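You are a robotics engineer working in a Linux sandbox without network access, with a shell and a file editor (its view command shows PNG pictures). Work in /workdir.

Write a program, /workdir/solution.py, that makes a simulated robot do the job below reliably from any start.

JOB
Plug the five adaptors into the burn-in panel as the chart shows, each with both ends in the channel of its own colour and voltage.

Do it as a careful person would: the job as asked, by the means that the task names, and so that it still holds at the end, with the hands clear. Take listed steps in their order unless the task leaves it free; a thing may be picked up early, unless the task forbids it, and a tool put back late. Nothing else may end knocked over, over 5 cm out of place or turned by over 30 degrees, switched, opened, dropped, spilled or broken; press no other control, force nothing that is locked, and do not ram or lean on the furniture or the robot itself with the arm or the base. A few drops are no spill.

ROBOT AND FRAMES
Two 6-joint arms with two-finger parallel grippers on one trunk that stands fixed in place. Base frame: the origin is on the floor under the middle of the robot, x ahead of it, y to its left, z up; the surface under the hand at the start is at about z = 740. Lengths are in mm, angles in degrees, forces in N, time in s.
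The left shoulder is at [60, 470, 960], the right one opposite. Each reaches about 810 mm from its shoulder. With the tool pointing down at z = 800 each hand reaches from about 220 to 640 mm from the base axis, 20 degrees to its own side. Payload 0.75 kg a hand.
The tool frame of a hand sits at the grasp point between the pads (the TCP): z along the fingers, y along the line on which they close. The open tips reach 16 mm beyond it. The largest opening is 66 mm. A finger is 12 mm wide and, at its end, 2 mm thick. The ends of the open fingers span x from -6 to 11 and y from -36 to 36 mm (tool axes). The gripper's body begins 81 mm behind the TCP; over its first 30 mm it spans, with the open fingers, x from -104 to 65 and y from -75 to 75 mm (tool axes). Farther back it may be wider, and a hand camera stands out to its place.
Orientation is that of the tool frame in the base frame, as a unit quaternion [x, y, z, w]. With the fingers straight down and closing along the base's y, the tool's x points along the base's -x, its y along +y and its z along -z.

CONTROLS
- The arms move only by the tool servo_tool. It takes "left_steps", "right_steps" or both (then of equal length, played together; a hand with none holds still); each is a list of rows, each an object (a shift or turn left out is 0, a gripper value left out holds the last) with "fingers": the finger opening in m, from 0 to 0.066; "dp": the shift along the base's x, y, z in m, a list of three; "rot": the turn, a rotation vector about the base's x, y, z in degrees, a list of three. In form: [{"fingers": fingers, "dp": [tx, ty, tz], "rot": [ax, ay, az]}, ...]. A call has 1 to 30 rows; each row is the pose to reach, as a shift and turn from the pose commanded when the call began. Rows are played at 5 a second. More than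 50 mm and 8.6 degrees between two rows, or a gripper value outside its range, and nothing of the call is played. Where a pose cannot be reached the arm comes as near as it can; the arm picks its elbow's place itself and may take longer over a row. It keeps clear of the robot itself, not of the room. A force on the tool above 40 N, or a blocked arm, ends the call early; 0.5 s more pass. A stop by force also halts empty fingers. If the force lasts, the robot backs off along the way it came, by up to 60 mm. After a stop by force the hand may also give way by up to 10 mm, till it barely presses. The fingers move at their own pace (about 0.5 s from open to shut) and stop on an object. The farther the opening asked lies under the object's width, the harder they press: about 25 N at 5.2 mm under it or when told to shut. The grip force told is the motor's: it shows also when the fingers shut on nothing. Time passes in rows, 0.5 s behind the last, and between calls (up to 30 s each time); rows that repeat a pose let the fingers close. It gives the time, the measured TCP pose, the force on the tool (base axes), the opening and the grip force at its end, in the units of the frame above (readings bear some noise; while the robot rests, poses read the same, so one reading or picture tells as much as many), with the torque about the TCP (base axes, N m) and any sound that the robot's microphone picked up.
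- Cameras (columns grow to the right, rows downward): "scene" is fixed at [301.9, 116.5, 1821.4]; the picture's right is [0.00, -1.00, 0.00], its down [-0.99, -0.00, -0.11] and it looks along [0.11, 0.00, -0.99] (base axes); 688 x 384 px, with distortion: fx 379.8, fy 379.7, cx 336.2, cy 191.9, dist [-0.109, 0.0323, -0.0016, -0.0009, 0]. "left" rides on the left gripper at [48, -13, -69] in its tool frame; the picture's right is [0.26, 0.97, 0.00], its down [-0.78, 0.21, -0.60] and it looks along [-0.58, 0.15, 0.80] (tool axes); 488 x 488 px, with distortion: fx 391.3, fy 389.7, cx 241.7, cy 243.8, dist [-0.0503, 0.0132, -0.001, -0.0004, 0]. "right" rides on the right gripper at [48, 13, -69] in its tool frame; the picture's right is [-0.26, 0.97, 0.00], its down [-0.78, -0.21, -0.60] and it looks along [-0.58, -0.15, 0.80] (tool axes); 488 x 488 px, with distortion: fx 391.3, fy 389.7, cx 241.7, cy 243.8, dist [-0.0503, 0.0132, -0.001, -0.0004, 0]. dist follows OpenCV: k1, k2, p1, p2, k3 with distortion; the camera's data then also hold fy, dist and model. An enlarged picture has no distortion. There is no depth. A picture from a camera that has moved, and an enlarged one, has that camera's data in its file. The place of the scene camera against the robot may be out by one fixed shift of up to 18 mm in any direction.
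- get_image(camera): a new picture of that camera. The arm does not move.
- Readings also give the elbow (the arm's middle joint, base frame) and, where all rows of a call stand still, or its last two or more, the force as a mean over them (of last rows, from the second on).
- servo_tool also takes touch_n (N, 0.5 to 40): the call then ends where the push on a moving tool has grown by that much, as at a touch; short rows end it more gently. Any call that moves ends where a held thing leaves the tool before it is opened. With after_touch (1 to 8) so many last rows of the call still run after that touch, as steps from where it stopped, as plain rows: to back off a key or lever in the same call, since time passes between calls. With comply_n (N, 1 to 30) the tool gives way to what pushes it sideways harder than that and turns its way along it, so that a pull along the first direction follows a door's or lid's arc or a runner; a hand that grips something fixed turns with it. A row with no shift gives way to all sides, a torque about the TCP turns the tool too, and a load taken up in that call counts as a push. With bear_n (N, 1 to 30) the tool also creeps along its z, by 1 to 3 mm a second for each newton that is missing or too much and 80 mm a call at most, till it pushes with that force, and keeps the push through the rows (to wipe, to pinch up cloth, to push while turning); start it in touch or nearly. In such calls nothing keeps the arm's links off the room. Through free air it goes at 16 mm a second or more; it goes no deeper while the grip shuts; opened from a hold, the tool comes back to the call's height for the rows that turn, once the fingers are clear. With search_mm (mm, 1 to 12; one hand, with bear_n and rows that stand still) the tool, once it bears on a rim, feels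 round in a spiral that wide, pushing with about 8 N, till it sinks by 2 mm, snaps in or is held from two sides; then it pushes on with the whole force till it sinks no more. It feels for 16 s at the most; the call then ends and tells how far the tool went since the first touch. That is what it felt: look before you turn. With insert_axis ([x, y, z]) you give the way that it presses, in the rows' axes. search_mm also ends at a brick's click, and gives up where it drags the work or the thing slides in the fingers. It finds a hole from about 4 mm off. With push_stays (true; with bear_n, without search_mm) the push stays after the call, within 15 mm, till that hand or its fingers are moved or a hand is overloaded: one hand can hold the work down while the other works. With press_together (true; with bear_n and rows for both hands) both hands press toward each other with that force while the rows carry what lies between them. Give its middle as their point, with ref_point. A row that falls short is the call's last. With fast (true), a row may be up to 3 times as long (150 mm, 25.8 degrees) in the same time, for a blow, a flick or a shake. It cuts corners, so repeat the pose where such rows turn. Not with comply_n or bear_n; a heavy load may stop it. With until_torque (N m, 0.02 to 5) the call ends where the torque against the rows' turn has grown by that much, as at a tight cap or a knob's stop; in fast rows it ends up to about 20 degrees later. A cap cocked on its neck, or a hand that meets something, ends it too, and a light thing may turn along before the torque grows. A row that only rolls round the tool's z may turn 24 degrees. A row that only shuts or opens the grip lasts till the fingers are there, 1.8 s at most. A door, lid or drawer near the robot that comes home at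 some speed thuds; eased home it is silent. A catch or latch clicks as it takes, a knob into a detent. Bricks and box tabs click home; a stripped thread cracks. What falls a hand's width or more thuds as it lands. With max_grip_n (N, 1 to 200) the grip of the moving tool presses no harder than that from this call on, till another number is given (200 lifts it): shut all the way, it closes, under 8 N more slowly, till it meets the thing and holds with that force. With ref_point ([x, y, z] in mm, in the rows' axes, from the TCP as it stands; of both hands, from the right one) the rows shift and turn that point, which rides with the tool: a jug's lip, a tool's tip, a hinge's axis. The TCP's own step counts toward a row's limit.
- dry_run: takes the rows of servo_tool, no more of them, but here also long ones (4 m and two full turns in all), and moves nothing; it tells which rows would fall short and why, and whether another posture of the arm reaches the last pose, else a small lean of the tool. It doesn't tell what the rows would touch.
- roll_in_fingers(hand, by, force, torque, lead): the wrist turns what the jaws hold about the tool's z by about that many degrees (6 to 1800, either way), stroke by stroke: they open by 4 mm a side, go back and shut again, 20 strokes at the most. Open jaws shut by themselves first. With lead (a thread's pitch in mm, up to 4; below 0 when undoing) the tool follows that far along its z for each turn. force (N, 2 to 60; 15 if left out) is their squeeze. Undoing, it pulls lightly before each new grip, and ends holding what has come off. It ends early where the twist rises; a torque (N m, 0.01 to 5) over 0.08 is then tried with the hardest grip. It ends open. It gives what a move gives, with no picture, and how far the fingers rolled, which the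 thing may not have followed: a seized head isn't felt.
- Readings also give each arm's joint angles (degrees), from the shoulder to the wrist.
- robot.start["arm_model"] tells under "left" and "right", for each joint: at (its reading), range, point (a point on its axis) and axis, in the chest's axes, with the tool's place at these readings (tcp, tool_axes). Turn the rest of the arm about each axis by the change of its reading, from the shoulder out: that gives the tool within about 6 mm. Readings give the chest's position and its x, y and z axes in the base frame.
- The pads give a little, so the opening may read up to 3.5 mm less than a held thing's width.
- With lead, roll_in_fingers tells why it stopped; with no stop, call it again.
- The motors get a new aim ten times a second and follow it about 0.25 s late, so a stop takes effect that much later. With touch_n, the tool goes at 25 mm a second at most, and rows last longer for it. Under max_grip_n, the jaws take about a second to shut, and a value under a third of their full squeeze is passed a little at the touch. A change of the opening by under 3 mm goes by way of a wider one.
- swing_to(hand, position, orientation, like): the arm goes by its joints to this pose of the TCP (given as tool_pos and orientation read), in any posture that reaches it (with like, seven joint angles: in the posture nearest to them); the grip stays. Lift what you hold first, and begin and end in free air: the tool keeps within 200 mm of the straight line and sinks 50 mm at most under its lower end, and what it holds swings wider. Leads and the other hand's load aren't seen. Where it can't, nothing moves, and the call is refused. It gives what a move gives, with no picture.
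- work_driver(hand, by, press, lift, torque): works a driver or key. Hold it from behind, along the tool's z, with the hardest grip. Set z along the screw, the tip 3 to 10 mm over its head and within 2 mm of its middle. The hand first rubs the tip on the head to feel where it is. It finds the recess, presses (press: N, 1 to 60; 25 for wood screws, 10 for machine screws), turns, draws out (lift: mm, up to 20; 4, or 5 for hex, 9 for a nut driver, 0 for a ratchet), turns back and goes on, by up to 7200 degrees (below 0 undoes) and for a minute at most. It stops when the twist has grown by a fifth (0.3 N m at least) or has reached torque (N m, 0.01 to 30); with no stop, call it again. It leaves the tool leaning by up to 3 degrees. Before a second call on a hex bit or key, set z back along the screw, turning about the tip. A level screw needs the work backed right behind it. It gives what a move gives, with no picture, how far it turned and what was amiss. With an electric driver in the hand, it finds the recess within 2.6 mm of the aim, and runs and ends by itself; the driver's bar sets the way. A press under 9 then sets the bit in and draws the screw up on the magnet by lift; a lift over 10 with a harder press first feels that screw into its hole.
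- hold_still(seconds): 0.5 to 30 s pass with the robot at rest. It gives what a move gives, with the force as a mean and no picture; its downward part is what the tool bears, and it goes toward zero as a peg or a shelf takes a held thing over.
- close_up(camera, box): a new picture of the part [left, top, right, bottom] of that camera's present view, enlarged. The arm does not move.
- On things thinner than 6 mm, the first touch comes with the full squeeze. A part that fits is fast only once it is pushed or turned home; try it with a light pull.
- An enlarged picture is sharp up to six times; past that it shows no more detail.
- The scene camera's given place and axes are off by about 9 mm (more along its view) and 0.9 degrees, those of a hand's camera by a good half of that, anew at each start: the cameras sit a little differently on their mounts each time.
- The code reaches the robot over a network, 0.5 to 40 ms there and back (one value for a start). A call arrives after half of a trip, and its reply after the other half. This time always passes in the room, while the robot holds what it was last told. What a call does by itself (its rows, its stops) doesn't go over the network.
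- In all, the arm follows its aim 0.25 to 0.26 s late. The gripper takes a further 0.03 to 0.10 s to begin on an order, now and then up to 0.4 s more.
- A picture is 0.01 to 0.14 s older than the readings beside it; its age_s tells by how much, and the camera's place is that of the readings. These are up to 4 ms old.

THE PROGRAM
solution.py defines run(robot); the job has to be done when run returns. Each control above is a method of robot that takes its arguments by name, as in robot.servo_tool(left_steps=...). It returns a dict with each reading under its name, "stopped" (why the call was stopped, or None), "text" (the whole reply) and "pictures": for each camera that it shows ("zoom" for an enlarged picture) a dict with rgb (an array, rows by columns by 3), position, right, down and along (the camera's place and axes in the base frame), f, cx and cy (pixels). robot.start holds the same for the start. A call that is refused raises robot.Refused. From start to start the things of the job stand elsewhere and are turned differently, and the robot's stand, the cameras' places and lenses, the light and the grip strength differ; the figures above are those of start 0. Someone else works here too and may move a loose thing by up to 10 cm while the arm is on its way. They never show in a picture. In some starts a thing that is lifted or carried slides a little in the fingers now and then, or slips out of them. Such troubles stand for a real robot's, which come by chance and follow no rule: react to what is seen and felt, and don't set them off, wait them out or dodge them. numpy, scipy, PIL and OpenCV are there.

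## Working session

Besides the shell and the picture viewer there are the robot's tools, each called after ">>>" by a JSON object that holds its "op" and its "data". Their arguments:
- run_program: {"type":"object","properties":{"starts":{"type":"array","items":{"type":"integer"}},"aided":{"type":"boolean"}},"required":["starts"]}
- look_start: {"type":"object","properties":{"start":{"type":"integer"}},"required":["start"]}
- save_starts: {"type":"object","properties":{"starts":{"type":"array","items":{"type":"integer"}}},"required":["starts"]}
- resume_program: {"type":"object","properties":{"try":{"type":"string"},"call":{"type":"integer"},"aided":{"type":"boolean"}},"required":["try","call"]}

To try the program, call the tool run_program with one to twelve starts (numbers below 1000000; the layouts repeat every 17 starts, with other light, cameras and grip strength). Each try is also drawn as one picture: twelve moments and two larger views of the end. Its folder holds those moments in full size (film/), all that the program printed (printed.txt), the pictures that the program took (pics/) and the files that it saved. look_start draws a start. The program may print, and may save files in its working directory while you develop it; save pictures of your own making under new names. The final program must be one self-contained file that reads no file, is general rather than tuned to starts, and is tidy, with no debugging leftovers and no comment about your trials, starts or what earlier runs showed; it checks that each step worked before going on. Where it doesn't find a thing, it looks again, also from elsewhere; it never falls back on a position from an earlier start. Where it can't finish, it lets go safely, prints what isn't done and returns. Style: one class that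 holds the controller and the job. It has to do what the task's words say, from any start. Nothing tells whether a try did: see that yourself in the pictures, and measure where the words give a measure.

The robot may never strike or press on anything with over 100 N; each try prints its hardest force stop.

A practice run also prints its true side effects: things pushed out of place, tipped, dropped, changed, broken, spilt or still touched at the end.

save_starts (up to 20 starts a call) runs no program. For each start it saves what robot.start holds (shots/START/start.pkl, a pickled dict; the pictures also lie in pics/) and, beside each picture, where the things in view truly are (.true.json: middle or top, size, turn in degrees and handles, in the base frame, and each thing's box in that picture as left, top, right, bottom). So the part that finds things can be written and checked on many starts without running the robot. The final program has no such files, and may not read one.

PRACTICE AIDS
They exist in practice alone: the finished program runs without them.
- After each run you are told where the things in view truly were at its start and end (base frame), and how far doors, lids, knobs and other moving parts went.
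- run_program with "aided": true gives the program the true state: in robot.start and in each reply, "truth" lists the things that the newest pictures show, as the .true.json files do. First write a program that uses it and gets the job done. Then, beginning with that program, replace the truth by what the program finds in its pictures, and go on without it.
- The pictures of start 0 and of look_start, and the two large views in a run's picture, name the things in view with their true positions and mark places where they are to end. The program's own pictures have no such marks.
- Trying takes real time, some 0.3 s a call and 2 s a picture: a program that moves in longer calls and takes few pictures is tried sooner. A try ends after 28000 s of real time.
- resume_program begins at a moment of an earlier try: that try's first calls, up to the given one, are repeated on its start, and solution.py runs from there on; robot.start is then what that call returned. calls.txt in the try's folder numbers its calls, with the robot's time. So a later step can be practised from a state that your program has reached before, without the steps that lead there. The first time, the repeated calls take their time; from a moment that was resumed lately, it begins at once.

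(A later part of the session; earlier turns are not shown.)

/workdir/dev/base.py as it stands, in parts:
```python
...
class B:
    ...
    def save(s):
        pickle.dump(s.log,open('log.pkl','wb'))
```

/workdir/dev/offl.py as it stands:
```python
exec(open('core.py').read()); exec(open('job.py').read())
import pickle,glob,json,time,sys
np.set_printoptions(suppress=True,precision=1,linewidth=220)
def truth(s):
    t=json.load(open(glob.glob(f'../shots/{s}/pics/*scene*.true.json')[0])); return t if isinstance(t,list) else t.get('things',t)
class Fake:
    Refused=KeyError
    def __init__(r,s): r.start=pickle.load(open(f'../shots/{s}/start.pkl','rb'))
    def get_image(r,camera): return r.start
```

View /workdir/v/a.png

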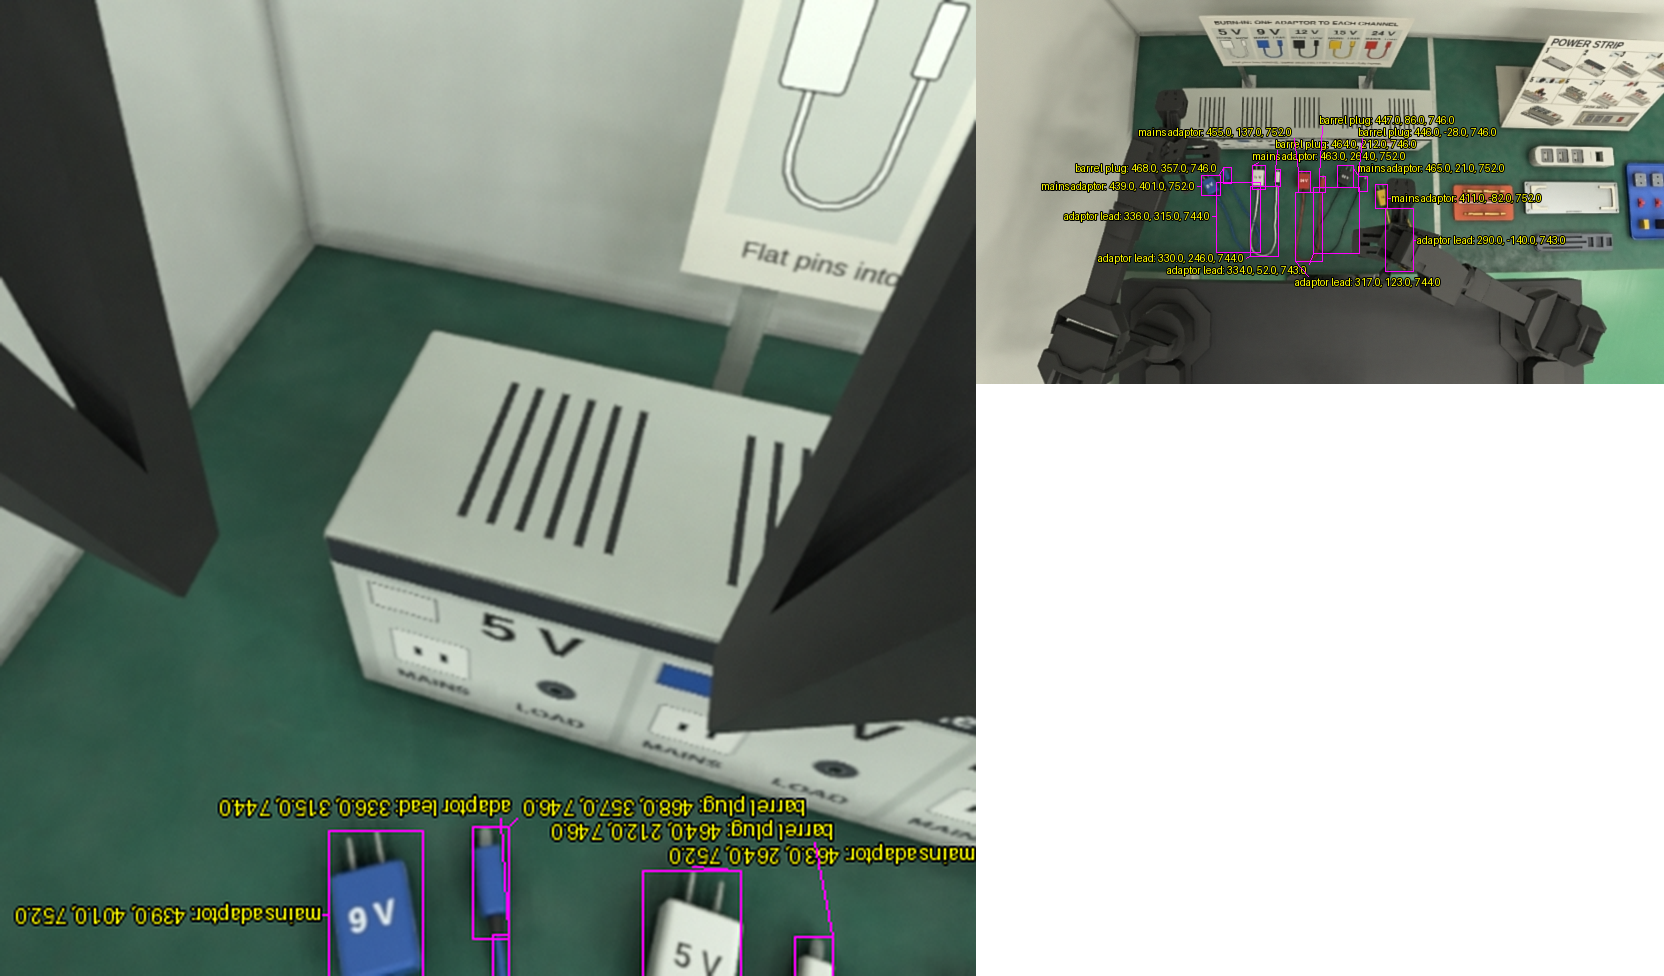

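```bash
cd /workdir/dev; cp core.py core_v6.py; cp job.py job_v6.py; cat core.py job.py > ../solution.py; python lint.py; cat core.py job.py debug.py > ../solution.py
```

```text
undefined set()
no attr set()
unused {'_', '__init__'}
```

>>> {"op": "run_program", "data": {"starts": [51,52,53,54,55,56,57,58,59,60,61,62]}}

```text
start 51: the program ran to its end; ended at 586 s after 549 calls; force stops 0; side effects: none; picture: runs/022_start51/film.png
truly, at the start (base frame, mm): adaptor lead middle [330.0, 246.0, 744.0]; mains adaptor middle [463.0, 264.0, 752.0], turned -92.0 degrees; barrel plug middle [464.0, 212.0, 746.0], turned -93.0 degrees; adaptor lead middle [336.0, 315.0, 744.0]; mains adaptor middle [439.0, 401.0, 752.0], turned -59.0 degrees; barrel plug middle [468.0, 357.0, 746.0], turned -65.0 degrees; adaptor lead middle [334.0, 52.0, 743.0]; mains adaptor middle [465.0, 21.0, 752.0], turned -114.0 degrees; barrel plug middle [446.0, -28.0, 746.0], turned -116.0 degrees; adaptor lead middle [290.0, -140.0, 743.0]; mains adaptor middle [411.0, -82.0, 752.0], turned -76.0 degrees; barrel plug middle [427.0, -131.0, 746.0], turned -76.0 degrees; adaptor lead middle [317.0, 123.0, 744.0]; mains adaptor middle [455.0, 137.0, 752.0], turned -92.0 degrees; barrel plug middle [447.0, 86.0, 746.0], turned -97.0 degrees
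truly, at the end (base frame, mm): adaptor lead middle [400.0, 387.0, 766.0]; mains adaptor middle [527.0, 408.0, 795.0], turned -90.0 degrees; barrel plug middle [531.0, 348.0, 795.0], turned -90.0 degrees; adaptor lead middle [400.0, 253.0, 766.0]; mains adaptor middle [527.0, 284.0, 795.0], turned -90.0 degrees; barrel plug middle [531.0, 224.0, 795.0], turned -90.0 degrees; adaptor lead middle [399.0, 135.0, 767.0]; mains adaptor middle [527.0, 160.0, 795.0], turned -90.0 degrees; barrel plug middle [531.0, 100.0, 795.0], turned -90.0 degrees; adaptor lead middle [399.0, 8.0, 767.0]; mains adaptor middle [527.0, 36.0, 795.0], turned -89.0 degrees; barrel plug middle [531.0, -24.0, 795.0], turned -92.0 degrees; adaptor lead middle [400.0, -131.0, 766.0]; mains adaptor middle [527.0, -88.0, 795.0], turned -90.0 degrees; barrel plug middle [531.0, -148.0, 795.0], turned -90.0 degrees; bus bar middle [358.0, -375.0, 755.0], turned -90.0 degrees
All five adaptors are plugged in.

start 52: the program ran to its end; ended at 493 s after 452 calls; force stops 0; side effects: none; picture: runs/022_start52/film.png
truly, at the start (base frame, mm): adaptor lead middle [360.0, 326.0, 743.0]; mains adaptor middle [487.0, 282.0, 752.0], turned -121.0 degrees; barrel plug middle [463.0, 235.0, 746.0], turned -121.0 degrees; adaptor lead middle [335.0, 433.0, 743.0]; mains adaptor middle [470.0, 429.0, 752.0], turned -103.0 degrees; barrel plug middle [462.0, 378.0, 746.0], turned -103.0 degrees; adaptor lead middle [304.0, -24.0, 743.0]; mains adaptor middle [425.0, 35.0, 752.0], turned -75.0 degrees; barrel plug middle [442.0, -14.0, 746.0], turned -76.0 degrees; adaptor lead middle [294.0, -97.0, 744.0]; mains adaptor middle [428.0, -122.0, 752.0], turned -113.0 degrees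; barrel plug middle [410.0, -170.0, 746.0], turned -114.0 degrees; adaptor lead middle [342.0, 116.0, 743.0]; mains adaptor middle [471.0, 154.0, 752.0], turned -86.0 degrees; barrel plug middle [479.0, 102.0, 746.0], turned -86.0 degrees; bus bar middle [358.0, -375.0, 755.0], turned -90.0 degrees
truly, at the end (base frame, mm): adaptor lead middle [399.0, 382.0, 766.0]; mains adaptor middle [527.0, 408.0, 795.0], turned -90.0 degrees; barrel plug middle [531.0, 348.0, 795.0], turned -90.0 degrees; adaptor lead middle [400.0, 262.0, 767.0]; mains adaptor middle [527.0, 284.0, 795.0], turned -90.0 degrees; barrel plug middle [531.0, 224.0, 795.0], turned -90.0 degrees; adaptor lead middle [399.0, 134.0, 767.0]; mains adaptor middle [527.0, 160.0, 795.0], turned -90.0 degrees; barrel plug middle [531.0, 100.0, 795.0], turned -89.0 degrees; adaptor lead middle [399.0, 10.0, 767.0]; mains adaptor middle [527.0, 36.0, 795.0], turned -89.0 degrees; barrel plug middle [531.0, -24.0, 795.0], turned -90.0 degrees; adaptor lead middle [399.0, -126.0, 767.0]; mains adaptor middle [527.0, -88.0, 795.0], turned -90.0 degrees; barrel plug middle [531.0, -148.0, 795.0], turned -91.0 degrees; bus bar middle [358.0, -375.0, 755.0], turned -90.0 degrees
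All five adaptors are plugged in.

start 53: the program ran to its end; ended at 561 s after 521 calls; force stops 0; side effects: none; picture: runs/022_start53/film.png
truly, at the start (base frame, mm): adaptor lead middle [315.0, 326.0, 743.0]; mains adaptor middle [448.0, 302.0, 752.0], turned -112.0 degrees; barrel plug middle [432.0, 252.0, 746.0], turned -112.0 degrees; adaptor lead middle [355.0, 354.0, 744.0]; mains adaptor middle [469.0, 426.0, 752.0], turned -70.0 degrees; barrel plug middle [491.0, 379.0, 746.0], turned -69.0 degrees; adaptor lead middle [314.0, -27.0, 743.0]; mains adaptor middle [442.0, 23.0, 752.0], turned -79.0 degrees; barrel plug middle [449.0, -28.0, 746.0], turned -84.0 degrees; adaptor lead middle [310.0, -99.0, 744.0]; mains adaptor middle [444.0, -95.0, 752.0], turned -99.0 degrees; barrel plug middle [440.0, -147.0, 746.0], turned -100.0 degrees; adaptor lead middle [309.0, 169.0, 743.0]; mains adaptor middle [441.0, 196.0, 752.0], turned -90.0 degrees; barrel plug middle [445.0, 144.0, 746.0], turned -90.0 degrees
truly, at the end (base frame, mm): adaptor lead middle [411.0, 395.0, 763.0]; mains adaptor middle [527.0, 408.0, 795.0], turned -90.0 degrees; barrel plug middle [531.0, 348.0, 795.0], turned -90.0 degrees; adaptor lead middle [399.0, 262.0, 767.0]; mains adaptor middle [527.0, 284.0, 795.0], turned -90.0 degrees; barrel plug middle [530.0, 224.0, 795.0], turned -90.0 degrees; adaptor lead middle [399.0, 135.0, 767.0]; mains adaptor middle [527.0, 160.0, 795.0], turned -89.0 degrees; barrel plug middle [531.0, 100.0, 795.0], turned -89.0 degrees; adaptor lead middle [399.0, 9.0, 767.0]; mains adaptor middle [527.0, 36.0, 795.0], turned -89.0 degrees; barrel plug middle [531.0, -24.0, 795.0], turned -91.0 degrees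; adaptor lead middle [400.0, -130.0, 766.0]; mains adaptor middle [527.0, -88.0, 795.0], turned -90.0 degrees; barrel plug middle [531.0, -148.0, 795.0], turned -90.0 degrees; bus bar middle [358.0, -375.0, 755.0], turned -90.0 degrees
All five adaptors are plugged in.

start 54: the program ran to its end; ended at 527 s after 496 calls; force stops 0; side effects: none; picture: runs/022_start54/film.png
truly, at the start (base frame, mm): adaptor lead middle [360.0, 270.0, 743.0]; mains adaptor middle [492.0, 297.0, 752.0], turned -90.0 degrees; barrel plug middle [496.0, 245.0, 746.0], turned -90.0 degrees; adaptor lead middle [324.0, 384.0, 743.0]; mains adaptor middle [453.0, 420.0, 752.0], turned -86.0 degrees; barrel plug middle [461.0, 369.0, 746.0], turned -86.0 degrees; adaptor lead middle [341.0, -20.0, 743.0]; mains adaptor middle [473.0, 6.0, 752.0], turned -90.0 degrees; barrel plug middle [477.0, -46.0, 746.0], turned -90.0 degrees; adaptor lead middle [270.0, -134.0, 743.0]; mains adaptor middle [402.0, -107.0, 752.0], turned -90.0 degrees; barrel plug middle [406.0, -159.0, 746.0], turned -90.0 degrees; adaptor lead middle [336.0, 130.0, 743.0]; mains adaptor middle [471.0, 127.0, 752.0], turned -103.0 degrees; barrel plug middle [463.0, 75.0, 746.0], turned -103.0 degrees
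truly, at the end (base frame, mm): adaptor lead middle [399.0, 383.0, 767.0]; mains adaptor middle [527.0, 408.0, 795.0], turned -90.0 degrees; barrel plug middle [531.0, 348.0, 795.0], turned -90.0 degrees; adaptor lead middle [399.0, 254.0, 767.0]; mains adaptor middle [527.0, 284.0, 795.0], turned -90.0 degrees; barrel plug middle [531.0, 224.0, 795.0], turned -90.0 degrees; adaptor lead middle [399.0, 137.0, 767.0]; mains adaptor middle [526.0, 160.0, 795.0], turned -89.0 degrees; barrel plug middle [531.0, 100.0, 795.0], turned -89.0 degrees; adaptor lead middle [399.0, 11.0, 767.0]; mains adaptor middle [527.0, 36.0, 795.0], turned -89.0 degrees; barrel plug middle [531.0, -24.0, 795.0], turned -92.0 degrees; adaptor lead middle [400.0, -131.0, 766.0]; mains adaptor middle [527.0, -88.0, 795.0], turned -90.0 degrees; barrel plug middle [531.0, -148.0, 795.0], turned -91.0 degrees; bus bar middle [358.0, -375.0, 755.0], turned -90.0 degrees
All five adaptors are plugged in.

start 55: the program ran to its end; ended at 529 s after 507 calls; force stops 0; side effects: none; picture: runs/022_start55/film.png
truly, at the start (base frame, mm): adaptor lead middle [270.0, 238.0, 744.0]; mains adaptor middle [404.0, 255.0, 752.0], turned -96.0 degrees; barrel plug middle [404.0, 203.0, 746.0], turned -94.0 degrees; adaptor lead middle [355.0, 307.0, 743.0]; mains adaptor middle [478.0, 371.0, 752.0], turned -73.0 degrees; barrel plug middle [489.0, 319.0, 746.0], turned -70.0 degrees; adaptor lead middle [312.0, -26.0, 743.0]; mains adaptor middle [431.0, 37.0, 752.0], turned -74.0 degrees; barrel plug middle [449.0, -12.0, 746.0], turned -74.0 degrees; adaptor lead middle [272.0, -113.0, 743.0]; mains adaptor middle [402.0, -78.0, 752.0], turned -87.0 degrees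; barrel plug middle [409.0, -129.0, 746.0], turned -87.0 degrees; adaptor lead middle [361.0, 139.0, 743.0]; mains adaptor middle [491.0, 172.0, 752.0], turned -88.0 degrees; barrel plug middle [497.0, 120.0, 746.0], turned -88.0 degrees
truly, at the end (base frame, mm): adaptor lead middle [399.0, 380.0, 767.0]; mains adaptor middle [527.0, 408.0, 795.0], turned -90.0 degrees; barrel plug middle [531.0, 348.0, 795.0], turned -90.0 degrees; adaptor lead middle [399.0, 245.0, 766.0]; mains adaptor middle [527.0, 284.0, 795.0], turned -90.0 degrees; barrel plug middle [531.0, 224.0, 795.0], turned -89.0 degrees; adaptor lead middle [399.0, 135.0, 767.0]; mains adaptor middle [527.0, 160.0, 795.0], turned -89.0 degrees; barrel plug middle [531.0, 100.0, 795.0], turned -89.0 degrees; adaptor lead middle [399.0, 11.0, 767.0]; mains adaptor middle [527.0, 36.0, 795.0], turned -89.0 degrees; barrel plug middle [531.0, -24.0, 795.0], turned -91.0 degrees; adaptor lead middle [399.0, -123.0, 766.0]; mains adaptor middle [527.0, -88.0, 795.0], turned -90.0 degrees; barrel plug middle [531.0, -148.0, 795.0], turned -90.0 degrees; bus bar middle [358.0, -375.0, 755.0], turned -90.0 degrees
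All five adaptors are plugged in.

start 56: the program ran to its end; ended at 9 s after 6 calls; force stops 0; side effects: none; picture: runs/022_start56/film.png
truly, at the start (base frame, mm): adaptor lead middle [327.0, 214.0, 743.0]; mains adaptor middle [454.0, 261.0, 752.0], turned -82.0 degrees; barrel plug middle [465.0, 210.0, 746.0], turned -82.0 degrees; adaptor lead middle [348.0, 389.0, 743.0]; mains adaptor middle [469.0, 447.0, 752.0], turned -76.0 degrees; barrel plug middle [485.0, 397.0, 746.0], turned -76.0 degrees; adaptor lead middle [342.0, 30.0, 743.0]; mains adaptor middle [473.0, 62.0, 752.0], turned -88.0 degrees; barrel plug middle [479.0, 11.0, 746.0], turned -88.0 degrees; adaptor lead middle [353.0, -69.0, 743.0]; mains adaptor middle [486.0, -52.0, 752.0], turned -94.0 degrees; barrel plug middle [486.0, -104.0, 746.0], turned -94.0 degrees; adaptor lead middle [300.0, 133.0, 743.0]; mains adaptor middle [431.0, 164.0, 752.0], turned -88.0 degrees; barrel plug middle [436.0, 112.0, 746.0], turned -88.0 degrees
truly, at the end (base frame, mm): adaptor lead middle [327.0, 214.0, 743.0]; mains adaptor middle [454.0, 261.0, 752.0], turned -82.0 degrees; barrel plug middle [465.0, 210.0, 746.0], turned -82.0 degrees; adaptor lead middle [348.0, 389.0, 743.0]; mains adaptor middle [469.0, 447.0, 752.0], turned -76.0 degrees; barrel plug middle [485.0, 397.0, 746.0], turned -76.0 degrees; adaptor lead middle [342.0, 30.0, 743.0]; mains adaptor middle [473.0, 62.0, 752.0], turned -88.0 degrees; barrel plug middle [479.0, 11.0, 746.0], turned -88.0 degrees; adaptor lead middle [353.0, -69.0, 743.0]; mains adaptor middle [486.0, -52.0, 752.0], turned -94.0 degrees; barrel plug middle [486.0, -104.0, 746.0], turned -94.0 degrees; adaptor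 lead middle [300.0, 133.0, 743.0]; mains adaptor middle [431.0, 164.0, 752.0], turned -88.0 degrees; barrel plug middle [436.0, 112.0, 746.0], turned -88.0 degrees; bus bar middle [422.0, -375.0, 755.0], turned -90.0 degrees
Nothing is done: the panel was not found

start 57: the program ran to its end; ended at 484 s after 462 calls; force stops 0; side effects: none; picture: runs/022_start57/film.png
truly, at the start (base frame, mm): adaptor lead middle [268.0, 280.0, 743.0]; mains adaptor middle [401.0, 260.0, 752.0], turned -110.0 degrees; barrel plug middle [387.0, 210.0, 746.0], turned -110.0 degrees; adaptor lead middle [321.0, 385.0, 743.0]; mains adaptor middle [455.0, 397.0, 752.0], turned -96.0 degrees; barrel plug middle [453.0, 345.0, 746.0], turned -96.0 degrees; adaptor lead middle [305.0, 17.0, 743.0]; mains adaptor middle [434.0, 53.0, 752.0], turned -86.0 degrees; barrel plug middle [442.0, 1.0, 746.0], turned -86.0 degrees; adaptor lead middle [282.0, -168.0, 743.0]; mains adaptor middle [392.0, -90.0, 752.0], turned -66.0 degrees; barrel plug middle [416.0, -136.0, 746.0], turned -66.0 degrees; adaptor lead middle [364.0, 105.0, 743.0]; mains adaptor middle [475.0, 182.0, 752.0], turned -67.0 degrees; barrel plug middle [499.0, 136.0, 746.0], turned -67.0 degrees; bus bar middle [358.0, -375.0, 755.0], turned -90.0 degrees
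truly, at the end (base frame, mm): adaptor lead middle [399.0, 382.0, 767.0]; mains adaptor middle [527.0, 408.0, 795.0], turned -90.0 degrees; barrel plug middle [531.0, 348.0, 795.0], turned -90.0 degrees; adaptor lead middle [399.0, 247.0, 767.0]; mains adaptor middle [527.0, 284.0, 795.0], turned -90.0 degrees; barrel plug middle [531.0, 224.0, 795.0], turned -90.0 degrees; adaptor lead middle [399.0, 134.0, 767.0]; mains adaptor middle [526.0, 159.0, 795.0], turned -89.0 degrees; barrel plug middle [531.0, 100.0, 795.0], turned -89.0 degrees; adaptor lead middle [399.0, 9.0, 767.0]; mains adaptor middle [527.0, 36.0, 795.0], turned -90.0 degrees; barrel plug middle [531.0, -24.0, 795.0], turned -90.0 degrees; adaptor lead middle [399.0, -124.0, 766.0]; mains adaptor middle [527.0, -88.0, 795.0], turned -91.0 degrees; barrel plug middle [531.0, -148.0, 795.0], turned -91.0 degrees; bus bar middle [358.0, -375.0, 755.0], turned -90.0 degrees
All five adaptors are plugged in.

start 58: the program ran to its end; ended at 613 s after 573 calls; force stops 0; side effects: none; picture: runs/022_start58/film.png
truly, at the start (base frame, mm): adaptor lead middle [302.0, 184.0, 743.0]; mains adaptor middle [411.0, 257.0, 752.0], turned -66.0 degrees; barrel plug middle [441.0, 214.0, 746.0], turned -71.0 degrees; adaptor lead middle [307.0, 356.0, 743.0]; mains adaptor middle [441.0, 370.0, 752.0], turned -96.0 degrees; barrel plug middle [439.0, 318.0, 746.0], turned -96.0 degrees; adaptor lead middle [312.0, 64.0, 743.0]; mains adaptor middle [441.0, 21.0, 752.0], turned -119.0 degrees; barrel plug middle [418.0, -25.0, 746.0], turned -120.0 degrees; adaptor lead middle [320.0, -77.0, 743.0]; mains adaptor middle [449.0, -115.0, 752.0], turned -118.0 degrees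; barrel plug middle [428.0, -163.0, 746.0], turned -118.0 degrees; adaptor lead middle [336.0, 97.0, 744.0]; mains adaptor middle [457.0, 157.0, 752.0], turned -76.0 degrees; barrel plug middle [474.0, 108.0, 746.0], turned -76.0 degrees; bus bar middle [358.0, -375.0, 755.0], turned -90.0 degrees
truly, at the end (base frame, mm): adaptor lead middle [399.0, 382.0, 767.0]; mains adaptor middle [527.0, 408.0, 795.0], turned -90.0 degrees; barrel plug middle [531.0, 348.0, 795.0], turned -90.0 degrees; adaptor lead middle [399.0, 248.0, 766.0]; mains adaptor middle [527.0, 284.0, 795.0], turned -90.0 degrees; barrel plug middle [531.0, 224.0, 795.0], turned -89.0 degrees; adaptor lead middle [404.0, 136.0, 762.0]; mains adaptor middle [527.0, 160.0, 795.0], turned -90.0 degrees; barrel plug middle [531.0, 99.0, 795.0], turned -88.0 degrees; adaptor lead middle [399.0, 14.0, 766.0]; mains adaptor middle [527.0, 35.0, 795.0], turned -89.0 degrees; barrel plug middle [530.0, -23.0, 795.0], turned -93.0 degrees; adaptor lead middle [403.0, -105.0, 768.0]; mains adaptor middle [527.0, -88.0, 795.0], turned -90.0 degrees; barrel plug middle [531.0, -148.0, 795.0], turned -91.0 degrees; bus bar middle [358.0, -375.0, 755.0], turned -90.0 degrees
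All five adaptors are plugged in.

start 59: the program ran to its end; ended at 604 s after 561 calls; force stops 0; side effects: none; picture: runs/022_start59/film.png
truly, at the start (base frame, mm): adaptor lead middle [328.0, 219.0, 744.0]; mains adaptor middle [447.0, 282.0, 752.0], turned -73.0 degrees; barrel plug middle [465.0, 233.0, 746.0], turned -74.0 degrees; adaptor lead middle [323.0, 344.0, 743.0]; mains adaptor middle [443.0, 404.0, 752.0], turned -75.0 degrees; barrel plug middle [460.0, 355.0, 746.0], turned -75.0 degrees; adaptor lead middle [299.0, -47.0, 743.0]; mains adaptor middle [424.0, 1.0, 752.0], turned -81.0 degrees; barrel plug middle [437.0, -50.0, 746.0], turned -81.0 degrees; adaptor lead middle [327.0, -190.0, 743.0]; mains adaptor middle [440.0, -116.0, 752.0], turned -69.0 degrees; barrel plug middle [462.0, -163.0, 746.0], turned -69.0 degrees; adaptor lead middle [350.0, 186.0, 744.0]; mains adaptor middle [488.0, 176.0, 752.0], turned -107.0 degrees; barrel plug middle [470.0, 127.0, 746.0], turned -97.0 degrees
truly, at the end (base frame, mm): adaptor lead middle [399.0, 380.0, 766.0]; mains adaptor middle [527.0, 408.0, 795.0], turned -90.0 degrees; barrel plug middle [531.0, 348.0, 795.0], turned -90.0 degrees; adaptor lead middle [399.0, 248.0, 767.0]; mains adaptor middle [527.0, 284.0, 795.0], turned -90.0 degrees; barrel plug middle [531.0, 224.0, 795.0], turned -90.0 degrees; adaptor lead middle [399.0, 138.0, 767.0]; mains adaptor middle [527.0, 160.0, 795.0], turned -90.0 degrees; barrel plug middle [531.0, 100.0, 795.0], turned -89.0 degrees; adaptor lead middle [399.0, 11.0, 767.0]; mains adaptor middle [527.0, 36.0, 795.0], turned -90.0 degrees; barrel plug middle [531.0, -24.0, 795.0], turned -90.0 degrees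; adaptor lead middle [400.0, -126.0, 765.0]; mains adaptor middle [527.0, -88.0, 795.0], turned -91.0 degrees; barrel plug middle [531.0, -148.0, 795.0], turned -91.0 degrees; bus bar middle [358.0, -375.0, 755.0], turned -90.0 degrees
All five adaptors are plugged in.

start 60: the program ran to its end; ended at 601 s after 548 calls; force stops 0; side effects: none; picture: runs/022_start60/film.png
truly, at the start (base frame, mm): adaptor lead middle [320.0, 254.0, 744.0]; mains adaptor middle [451.0, 283.0, 752.0], turned -89.0 degrees; barrel plug middle [456.0, 231.0, 746.0], turned -90.0 degrees; adaptor lead middle [339.0, 391.0, 743.0]; mains adaptor middle [473.0, 390.0, 752.0], turned -102.0 degrees; barrel plug middle [466.0, 338.0, 746.0], turned -102.0 degrees; adaptor lead middle [331.0, 68.0, 743.0]; mains adaptor middle [463.0, 38.0, 752.0], turned -115.0 degrees; barrel plug middle [444.0, -11.0, 746.0], turned -115.0 degrees; adaptor lead middle [286.0, -176.0, 743.0]; mains adaptor middle [390.0, -91.0, 752.0], turned -62.0 degrees; barrel plug middle [418.0, -135.0, 746.0], turned -62.0 degrees; adaptor lead middle [367.0, 204.0, 744.0]; mains adaptor middle [494.0, 162.0, 752.0], turned -118.0 degrees; barrel plug middle [473.0, 114.0, 746.0], turned -120.0 degrees
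truly, at the end (base frame, mm): adaptor lead middle [399.0, 381.0, 766.0]; mains adaptor middle [527.0, 408.0, 795.0], turned -90.0 degrees; barrel plug middle [531.0, 348.0, 795.0], turned -90.0 degrees; adaptor lead middle [399.0, 248.0, 767.0]; mains adaptor middle [527.0, 284.0, 795.0], turned -89.0 degrees; barrel plug middle [531.0, 224.0, 795.0], turned -90.0 degrees; adaptor lead middle [399.0, 135.0, 768.0]; mains adaptor middle [527.0, 160.0, 795.0], turned -90.0 degrees; barrel plug middle [531.0, 100.0, 795.0], turned -88.0 degrees; adaptor lead middle [399.0, 10.0, 767.0]; mains adaptor middle [527.0, 36.0, 795.0], turned -90.0 degrees; barrel plug middle [531.0, -24.0, 795.0], turned -91.0 degrees; adaptor lead middle [400.0, -121.0, 764.0]; mains adaptor middle [527.0, -88.0, 795.0], turned -90.0 degrees; barrel plug middle [531.0, -148.0, 795.0], turned -90.0 degrees; bus bar middle [358.0, -375.0, 755.0], turned -90.0 degrees
All five adaptors are plugged in.

start 61: the program ran to its end; ended at 583 s after 562 calls; force stops 0; side effects: none; picture: runs/022_start61/film.png
truly, at the start (base frame, mm): adaptor lead middle [347.0, 198.0, 743.0]; mains adaptor middle [453.0, 268.0, 752.0], turned -55.0 degrees; barrel plug middle [485.0, 228.0, 746.0], turned -55.0 degrees; adaptor lead middle [325.0, 383.0, 743.0]; mains adaptor middle [444.0, 446.0, 752.0], turned -74.0 degrees; barrel plug middle [462.0, 397.0, 746.0], turned -74.0 degrees; adaptor lead middle [307.0, -37.0, 743.0]; mains adaptor middle [424.0, 30.0, 752.0], turned -72.0 degrees; barrel plug middle [444.0, -18.0, 746.0], turned -72.0 degrees; adaptor lead middle [346.0, -210.0, 743.0]; mains adaptor middle [455.0, -150.0, 752.0], turned -58.0 degrees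; barrel plug middle [486.0, -192.0, 746.0], turned -58.0 degrees; adaptor lead middle [302.0, 115.0, 743.0]; mains adaptor middle [429.0, 161.0, 752.0], turned -81.0 degrees; barrel plug middle [440.0, 110.0, 746.0], turned -81.0 degrees; bus bar middle [358.0, -375.0, 755.0], turned -90.0 degrees
truly, at the end (base frame, mm): adaptor lead middle [403.0, 401.0, 767.0]; mains adaptor middle [527.0, 408.0, 795.0], turned -90.0 degrees; barrel plug middle [531.0, 348.0, 795.0], turned -90.0 degrees; adaptor lead middle [399.0, 255.0, 767.0]; mains adaptor middle [527.0, 284.0, 795.0], turned -90.0 degrees; barrel plug middle [531.0, 224.0, 795.0], turned -90.0 degrees; adaptor lead middle [399.0, 135.0, 768.0]; mains adaptor middle [527.0, 160.0, 795.0], turned -89.0 degrees; barrel plug middle [531.0, 100.0, 795.0], turned -89.0 degrees; adaptor lead middle [404.0, 33.0, 766.0]; mains adaptor middle [527.0, 36.0, 795.0], turned -89.0 degrees; barrel plug middle [531.0, -24.0, 795.0], turned -92.0 degrees; adaptor lead middle [399.0, -112.0, 766.0]; mains adaptor middle [527.0, -88.0, 795.0], turned -90.0 degrees; barrel plug middle [531.0, -148.0, 795.0], turned -90.0 degrees; bus bar middle [358.0, -375.0, 755.0], turned -90.0 degrees
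All five adaptors are plugged in.

start 62: the program ran to its end; ended at 504 s after 467 calls; force stops 0; side effects: none; picture: runs/022_start62/film.png
truly, at the start (base frame, mm): adaptor lead middle [292.0, 213.0, 744.0]; mains adaptor middle [421.0, 248.0, 752.0], turned -84.0 degrees; barrel plug middle [430.0, 197.0, 746.0], turned -88.0 degrees; adaptor lead middle [276.0, 379.0, 743.0]; mains adaptor middle [406.0, 415.0, 752.0], turned -86.0 degrees; barrel plug middle [413.0, 363.0, 746.0], turned -86.0 degrees; adaptor lead middle [316.0, 52.0, 743.0]; mains adaptor middle [440.0, -1.0, 752.0], turned -125.0 degrees; barrel plug middle [414.0, -46.0, 746.0], turned -125.0 degrees; adaptor lead middle [344.0, -99.0, 743.0]; mains adaptor middle [478.0, -111.0, 752.0], turned -106.0 degrees; barrel plug middle [467.0, -161.0, 746.0], turned -107.0 degrees; adaptor lead middle [330.0, 176.0, 743.0]; mains adaptor middle [460.0, 138.0, 752.0], turned -118.0 degrees; barrel plug middle [439.0, 91.0, 746.0], turned -118.0 degrees
truly, at the end (base frame, mm): adaptor lead middle [399.0, 380.0, 767.0]; mains adaptor middle [527.0, 408.0, 795.0], turned -90.0 degrees; barrel plug middle [531.0, 348.0, 795.0], turned -90.0 degrees; adaptor lead middle [399.0, 249.0, 767.0]; mains adaptor middle [527.0, 284.0, 795.0], turned -89.0 degrees; barrel plug middle [531.0, 224.0, 795.0], turned -90.0 degrees; adaptor lead middle [399.0, 137.0, 767.0]; mains adaptor middle [527.0, 160.0, 795.0], turned -89.0 degrees; barrel plug middle [531.0, 100.0, 795.0], turned -89.0 degrees; adaptor lead middle [399.0, 9.0, 767.0]; mains adaptor middle [527.0, 36.0, 795.0], turned -90.0 degrees; barrel plug middle [531.0, -24.0, 795.0], turned -91.0 degrees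; adaptor lead middle [399.0, -125.0, 766.0]; mains adaptor middle [527.0, -88.0, 795.0], turned -91.0 degrees; barrel plug middle [531.0, -148.0, 795.0], turned -91.0 degrees; bus bar middle [358.0, -375.0, 755.0], turned -90.0 degrees
All five adaptors are plugged in.
```

```bash
cd /workdir; cat runs/022_start56/trace.txt; cat runs/022_start56/calls.txt | cut -c1-200; ls runs/022_start56/pics; python - <<'E'
from PIL import Image
import glob
fs=sorted(glob.glob('runs/022_start56/pics/*left.png'))+sorted(glob.glob('runs/022_start56/pics/*right.png'))
print(fs)
c=Image.new('RGB',(488*3,488*2),'white')
for i,f in enumerate(fs[:6]): c.paste(Image.open(f),(488*(i%3),488*(i//3)))
c.save('v/a.png')
E
for d in runs/022_*; do echo $d $(grep -c TROUBLE $d/trace.txt); grep TROUBLE $d/trace.txt; done
```

```text
    0  calibrate left
    0  calibrate right
    9   TROUBLE the panel was not found
1 3.8 s servo_tool
2 3.9 s get_image
3 6.0 s servo_tool
4 6.0 s get_image
5 8.9 s servo_tool
6 8.9 s get_image
000_left.json
000_left.png
000_right.json
000_right.png
000_scene.json
000_scene.png
002_right.json
002_right.png
005_right.json
005_right.png
007_right.json
007_right.png
['runs/022_start56/pics/000_left.png', 'runs/022_start56/pics/000_right.png', 'runs/022_start56/pics/002_right.png', 'runs/022_start56/pics/005_right.png', 'runs/022_start56/pics/007_right.png']
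runs/022_start51 0
runs/022_start52 0
runs/022_start53 0
runs/022_start54 0
runs/022_start55 0
runs/022_start56 1
    9   TROUBLE the panel was not found
runs/022_start57 0
runs/022_start58 0
runs/022_start59 0
runs/022_start60 0
runs/022_start61 0
runs/022_start62 0
```

View /workdir/v/a.png

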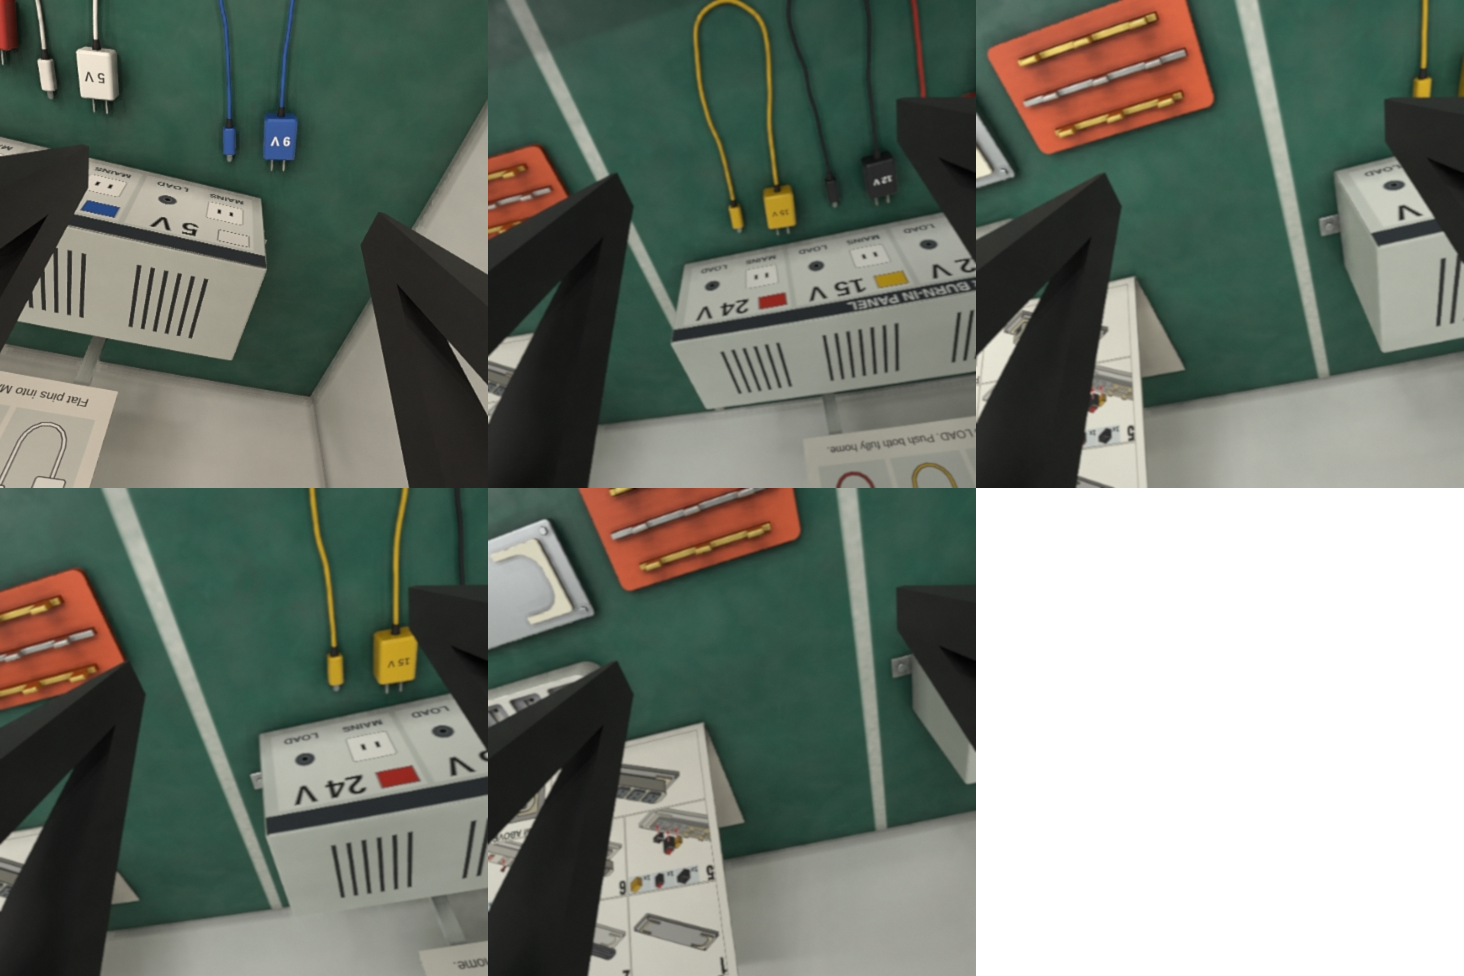

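>>> {"op": "save_starts", "data": {"starts": [56]}}

```text
shots/56: start.pkl, pics/000_scene.true.json, pics/000_right.true.json, pics/000_left.true.json
```

```bash
cd /workdir/dev; ls ../shots; cat lib.py; cat t1.py; ls
```

```text
0
1
10
11
12
13
14
15
16
2
3
4
5
56
6
7
8
9
exec(open('core.py').read())
import pickle,glob
np.set_printoptions(suppress=True,precision=2,linewidth=220)
def getlog(pre): return pickle.load(open(sorted(glob.glob('../runs/'+pre+'*'))[-1]+'/log.pkl','rb'))
def viewof(e):
    v=make_view(dict(e['pic'],rgb=cv2.imdecode(e['pic']['rgb'],1))); v.camera=e['camera']; balance(v,e['grey']); return v
def draw(v,to_cam,solids,im=None,col=(255,0,255),s=1):
    im=cv2.resize((255*(v.rgb.clip(0,255)/255)**.6)[:,:,::-1].astype(np.uint8),None,fx=s,fy=s,interpolation=cv2.INTER_CUBIC) if im is None else im
    for sol in solids:
        for u in pixels(v,to_cam,outline(v,to_cam,sol,6)[0]): cv2.circle(im,tuple(int(round(a*s+(s-1)/2)) for a in u),1,col,-1)
    return im
import sys
def full(e):
    v=viewof(e); v.fingers=cover(v,[(inv(e['mount']),s) for s in finger_solids(e['opening'],70)],4); v.anchored=e['anchored']
    plugs=[(socket_pose(*p),p[1]) for p in e['plugged']]+([(v.camera@inv(e['mount'])@e['held'],e['plug'][1])] if e['plug'] else [])
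    v.hidden=v.fingers|cover(v,[(inv(v.camera)@p,SOLIDS[k]) for p,k in plugs],5); v.off_table=v.hidden|cover(v,[(inv(v.camera),PANEL_SOLID)],1)
    return v
def crop(v,pose,kind,marks=None,size=400,solids=None,gamma=.6):
    T=inv(v.camera)@pose; c=pixels(v,T,[-SHAPES[kind].length/2,0,0]); r=SHAPES[kind].length*1.05*v.lens[0,0]/norm(carry(T,[-SHAPES[kind].length/2,0,0])); s=size/2/r
    M=np.array([[-s,0,size/2+s*c[0]],[0,-s,size/2+s*c[1]]])
    im=cv2.warpAffine((255*(v.rgb.clip(0,255)/255)**gamma)[:,:,::-1].astype(np.uint8),M,(size,size),flags=cv2.INTER_CUBIC)
    for sol in solids or [SOLIDS[kind]]:
        for u in pixels(v,T,outline(v,T,sol,5)[0]): cv2.circle(im,tuple(int(round(a)) for a in M@np.r_[u,1]),1,(255,0,255),-1)
    if marks is not None:
        for u in marks: cv2.circle(im,tuple(int(round(a)) for a in M@np.r_[u,1]),1,(0,255,0),-1)
    return im
def sheet(ims,cols,name='a'):
    while len(ims)%cols: ims.append(ims[0]*0)
    cv2.imwrite(f'../v/{name}.png',np.vstack([np.hstack(ims[i:i+cols]) for i in range(0,len(ims),cols)]))
def cone(kind,r0,r1,l):
    a=np.arange(16)*np.pi/8
    return np.vstack([np.c_[0*a+x-SHAPES[kind].length,r*np.cos(a),r*np.sin(a)] for x,r in((0,r0),(-l,r1))])
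exec(open('offl.py').read())
for s in range(17):
    j=Job(Fake(s)); t=time.process_time(); T=[o for o in truth(s) if 'lead' not in o['name'] and 'centre' in o]
    for h in HANDS:
        j.calibrate(h); v=j.look(h); line=''
        for plug in j.loose():
            f=find_lying(v,plug)
            if f:
                sh=SHAPES[plug[1]]; c=carry(f.pose,((sh.pins-sh.length)/2,0,0))+[540,130,740]
                o=min((o for o in T if ('barrel' in o['name'])==(plug[1]=='load')),key=lambda o:norm(c-o['centre']))
                d=norm((c-o['centre'])[:2]); dy=(np.degrees(np.arctan2(f.pose[1,0],f.pose[0,0]))-90-o['yaw']+180)%360-180
                line+=' %s%s %.2f'%(plug[0][:3],plug[1][0],f.score)+('' if d<4 and abs(dy)<7 else '!!(%s %.0f %.0f %s)'%(c[:2],d,dy,np.round(np.array(f.parts)*100)))
        print(s,h[0],j.arms[h].offset,line)
print(time.process_time()-t)
an1.py
an10.py
an11.py
an12.py
an13.py
an14.py
an15.py
an16.py
an17.py
an18.py
an2.py
an3.py
an4.py
an5.py
an6.py
an7.py
an8.py
an9.py
ba.py
ba2.py
base.py
bias.py
col.py
core.py
core_v1.py
core_v2.py
core_v3.py
core_v4.py
core_v5.py
core_v6.py
ctl.py
debug.py
det.pkl
det.py
dims.py
e.py
ed.py
exp1.py
exp1b.py
exp1c.py
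exp2.py
fing.py
fing0.py
fits.pkl
fits2.pkl
job.py
job_v1.py
job_v2.py
job_v3.py
job_v4.py
job_v5.py
job_v6.py
kin.py
lib.py
lint.py
ls.py
offl.py
p1.py
p10.py
p11.py
p2.py
p3.py
p4.py
p5.py
p6.py
p7.py
p8.py
p9.py
plot.py
q.py
reach.py
rect0.py
sheet.py
starts.pkl
t1.py
t2.py
t3.py
t4.py
t5.py
tr.sh
vis.py
x_loops.py
x_tug.py
x_wind.py
```

>>> {"op": "save_starts", "data": {"starts": [1000,1001,1002,1003,1004,1005,1006,1007,1008,1009,1010,1011,1012,1013,1014,1015,1016,1017,1018,1019]}}

```text
shots/1000: start.pkl, pics/000_scene.true.json, pics/000_right.true.json, pics/000_left.true.json
shots/1001: start.pkl, pics/000_scene.true.json, pics/000_right.true.json, pics/000_left.true.json
shots/1002: start.pkl, pics/000_scene.true.json, pics/000_right.true.json, pics/000_left.true.json
shots/1003: start.pkl, pics/000_scene.true.json, pics/000_right.true.json, pics/000_left.true.json
shots/1004: start.pkl, pics/000_scene.true.json, pics/000_right.true.json, pics/000_left.true.json
shots/1005: start.pkl, pics/000_scene.true.json, pics/000_right.true.json, pics/000_left.true.json
shots/1006: start.pkl, pics/000_scene.true.json, pics/000_right.true.json, pics/000_left.true.json
shots/1007: start.pkl, pics/000_scene.true.json, pics/000_right.true.json, pics/000_left.true.json
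shots/1008: start.pkl, pics/000_scene.true.json, pics/000_right.true.json, pics/000_left.true.json
shots/1009: start.pkl, pics/000_scene.true.json, pics/000_right.true.json, pics/000_left.true.json
shots/1010: start.pkl, pics/000_scene.true.json, pics/000_right.true.json, pics/000_left.true.json
shots/1011: start.pkl, pics/000_scene.true.json, pics/000_right.true.json, pics/000_left.true.json
shots/1012: start.pkl, pics/000_scene.true.json, pics/000_right.true.json, pics/000_left.true.json
shots/1013: start.pkl, pics/000_scene.true.json, pics/000_right.true.json, pics/000_left.true.json
shots/1014: start.pkl, pics/000_scene.true.json, pics/000_right.true.json, pics/000_left.true.json
shots/1015: start.pkl, pics/000_scene.true.json, pics/000_right.true.json, pics/000_left.true.json
shots/1016: start.pkl, pics/000_scene.true.json, pics/000_right.true.json, pics/000_left.true.json
shots/1017: start.pkl, pics/000_scene.true.json, pics/000_right.true.json, pics/000_left.true.json
shots/1018: start.pkl, pics/000_scene.true.json, pics/000_right.true.json, pics/000_left.true.json
shots/1019: start.pkl, pics/000_scene.true.json, pics/000_right.true.json, pics/000_left.true.json
```

>>> {"op": "save_starts", "data": {"starts": [1020,1021,1022,1023,1024,1025,1026,1027,1028,1029,1030,1031,1032,1033,1034,1035,1036,1037,1038,1039]}}

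```text
shots/1020: start.pkl, pics/000_scene.true.json, pics/000_right.true.json, pics/000_left.true.json
shots/1021: start.pkl, pics/000_scene.true.json, pics/000_right.true.json, pics/000_left.true.json
shots/1022: start.pkl, pics/000_scene.true.json, pics/000_right.true.json, pics/000_left.true.json
shots/1023: start.pkl, pics/000_scene.true.json, pics/000_right.true.json, pics/000_left.true.json
shots/1024: start.pkl, pics/000_scene.true.json, pics/000_right.true.json, pics/000_left.true.json
shots/1025: start.pkl, pics/000_scene.true.json, pics/000_right.true.json, pics/000_left.true.json
shots/1026: start.pkl, pics/000_scene.true.json, pics/000_right.true.json, pics/000_left.true.json
shots/1027: start.pkl, pics/000_scene.true.json, pics/000_right.true.json, pics/000_left.true.json
shots/1028: start.pkl, pics/000_scene.true.json, pics/000_right.true.json, pics/000_left.true.json
shots/1029: start.pkl, pics/000_scene.true.json, pics/000_right.true.json, pics/000_left.true.json
shots/1030: start.pkl, pics/000_scene.true.json, pics/000_right.true.json, pics/000_left.true.json
shots/1031: start.pkl, pics/000_scene.true.json, pics/000_right.true.json, pics/000_left.true.json
shots/1032: start.pkl, pics/000_scene.true.json, pics/000_right.true.json, pics/000_left.true.json
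shots/1033: start.pkl, pics/000_scene.true.json, pics/000_right.true.json, pics/000_left.true.json
shots/1034: start.pkl, pics/000_scene.true.json, pics/000_right.true.json, pics/000_left.true.json
shots/1035: start.pkl, pics/000_scene.true.json, pics/000_right.true.json, pics/000_left.true.json
shots/1036: start.pkl, pics/000_scene.true.json, pics/000_right.true.json, pics/000_left.true.json
shots/1037: start.pkl, pics/000_scene.true.json, pics/000_right.true.json, pics/000_left.true.json
shots/1038: start.pkl, pics/000_scene.true.json, pics/000_right.true.json, pics/000_left.true.json
shots/1039: start.pkl, pics/000_scene.true.json, pics/000_right.true.json, pics/000_left.true.json
```

>>> {"op": "save_starts", "data": {"starts": [1040,1041,1042,1043,1044,1045,1046,1047,1048,1049,1050,1051,1052,1053,1054,1055,1056,1057,1058,1059]}}

```text
shots/1040: start.pkl, pics/000_scene.true.json, pics/000_right.true.json, pics/000_left.true.json
shots/1041: start.pkl, pics/000_scene.true.json, pics/000_right.true.json, pics/000_left.true.json
shots/1042: start.pkl, pics/000_scene.true.json, pics/000_right.true.json, pics/000_left.true.json
shots/1043: start.pkl, pics/000_scene.true.json, pics/000_right.true.json, pics/000_left.true.json
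shots/1044: start.pkl, pics/000_scene.true.json, pics/000_right.true.json, pics/000_left.true.json
shots/1045: start.pkl, pics/000_scene.true.json, pics/000_right.true.json, pics/000_left.true.json
shots/1046: start.pkl, pics/000_scene.true.json, pics/000_right.true.json, pics/000_left.true.json
shots/1047: start.pkl, pics/000_scene.true.json, pics/000_right.true.json, pics/000_left.true.json
shots/1048: start.pkl, pics/000_scene.true.json, pics/000_right.true.json, pics/000_left.true.json
shots/1049: start.pkl, pics/000_scene.true.json, pics/000_right.true.json, pics/000_left.true.json
shots/1050: start.pkl, pics/000_scene.true.json, pics/000_right.true.json, pics/000_left.true.json
shots/1051: start.pkl, pics/000_scene.true.json, pics/000_right.true.json, pics/000_left.true.json
shots/1052: start.pkl, pics/000_scene.true.json, pics/000_right.true.json, pics/000_left.true.json
shots/1053: start.pkl, pics/000_scene.true.json, pics/000_right.true.json, pics/000_left.true.json
shots/1054: start.pkl, pics/000_scene.true.json, pics/000_right.true.json, pics/000_left.true.json
shots/1055: start.pkl, pics/000_scene.true.json, pics/000_right.true.json, pics/000_left.true.json
shots/1056: start.pkl, pics/000_scene.true.json, pics/000_right.true.json, pics/000_left.true.json
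shots/1057: start.pkl, pics/000_scene.true.json, pics/000_right.true.json, pics/000_left.true.json
shots/1058: start.pkl, pics/000_scene.true.json, pics/000_right.true.json, pics/000_left.true.json
shots/1059: start.pkl, pics/000_scene.true.json, pics/000_right.true.json, pics/000_left.true.json
```

>>> {"op": "save_starts", "data": {"starts": [1060,1061,1062,1063,1064,1065,1066,1067,1068,1069,1070,1071,1072,1073,1074,1075,1076,1077,1078,1079]}}

```text
shots/1060: start.pkl, pics/000_scene.true.json, pics/000_right.true.json, pics/000_left.true.json
shots/1061: start.pkl, pics/000_scene.true.json, pics/000_right.true.json, pics/000_left.true.json
shots/1062: start.pkl, pics/000_scene.true.json, pics/000_right.true.json, pics/000_left.true.json
shots/1063: start.pkl, pics/000_scene.true.json, pics/000_right.true.json, pics/000_left.true.json
shots/1064: start.pkl, pics/000_scene.true.json, pics/000_right.true.json, pics/000_left.true.json
shots/1065: start.pkl, pics/000_scene.true.json, pics/000_right.true.json, pics/000_left.true.json
shots/1066: start.pkl, pics/000_scene.true.json, pics/000_right.true.json, pics/000_left.true.json
shots/1067: start.pkl, pics/000_scene.true.json, pics/000_right.true.json, pics/000_left.true.json
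shots/1068: start.pkl, pics/000_scene.true.json, pics/000_right.true.json, pics/000_left.true.json
shots/1069: start.pkl, pics/000_scene.true.json, pics/000_right.true.json, pics/000_left.true.json
shots/1070: start.pkl, pics/000_scene.true.json, pics/000_right.true.json, pics/000_left.true.json
shots/1071: start.pkl, pics/000_scene.true.json, pics/000_right.true.json, pics/000_left.true.json
shots/1072: start.pkl, pics/000_scene.true.json, pics/000_right.true.json, pics/000_left.true.json
shots/1073: start.pkl, pics/000_scene.true.json, pics/000_right.true.json, pics/000_left.true.json
shots/1074: start.pkl, pics/000_scene.true.json, pics/000_right.true.json, pics/000_left.true.json
shots/1075: start.pkl, pics/000_scene.true.json, pics/000_right.true.json, pics/000_left.true.json
shots/1076: start.pkl, pics/000_scene.true.json, pics/000_right.true.json, pics/000_left.true.json
shots/1077: start.pkl, pics/000_scene.true.json, pics/000_right.true.json, pics/000_left.true.json
shots/1078: start.pkl, pics/000_scene.true.json, pics/000_right.true.json, pics/000_left.true.json
shots/1079: start.pkl, pics/000_scene.true.json, pics/000_right.true.json, pics/000_left.true.json
```

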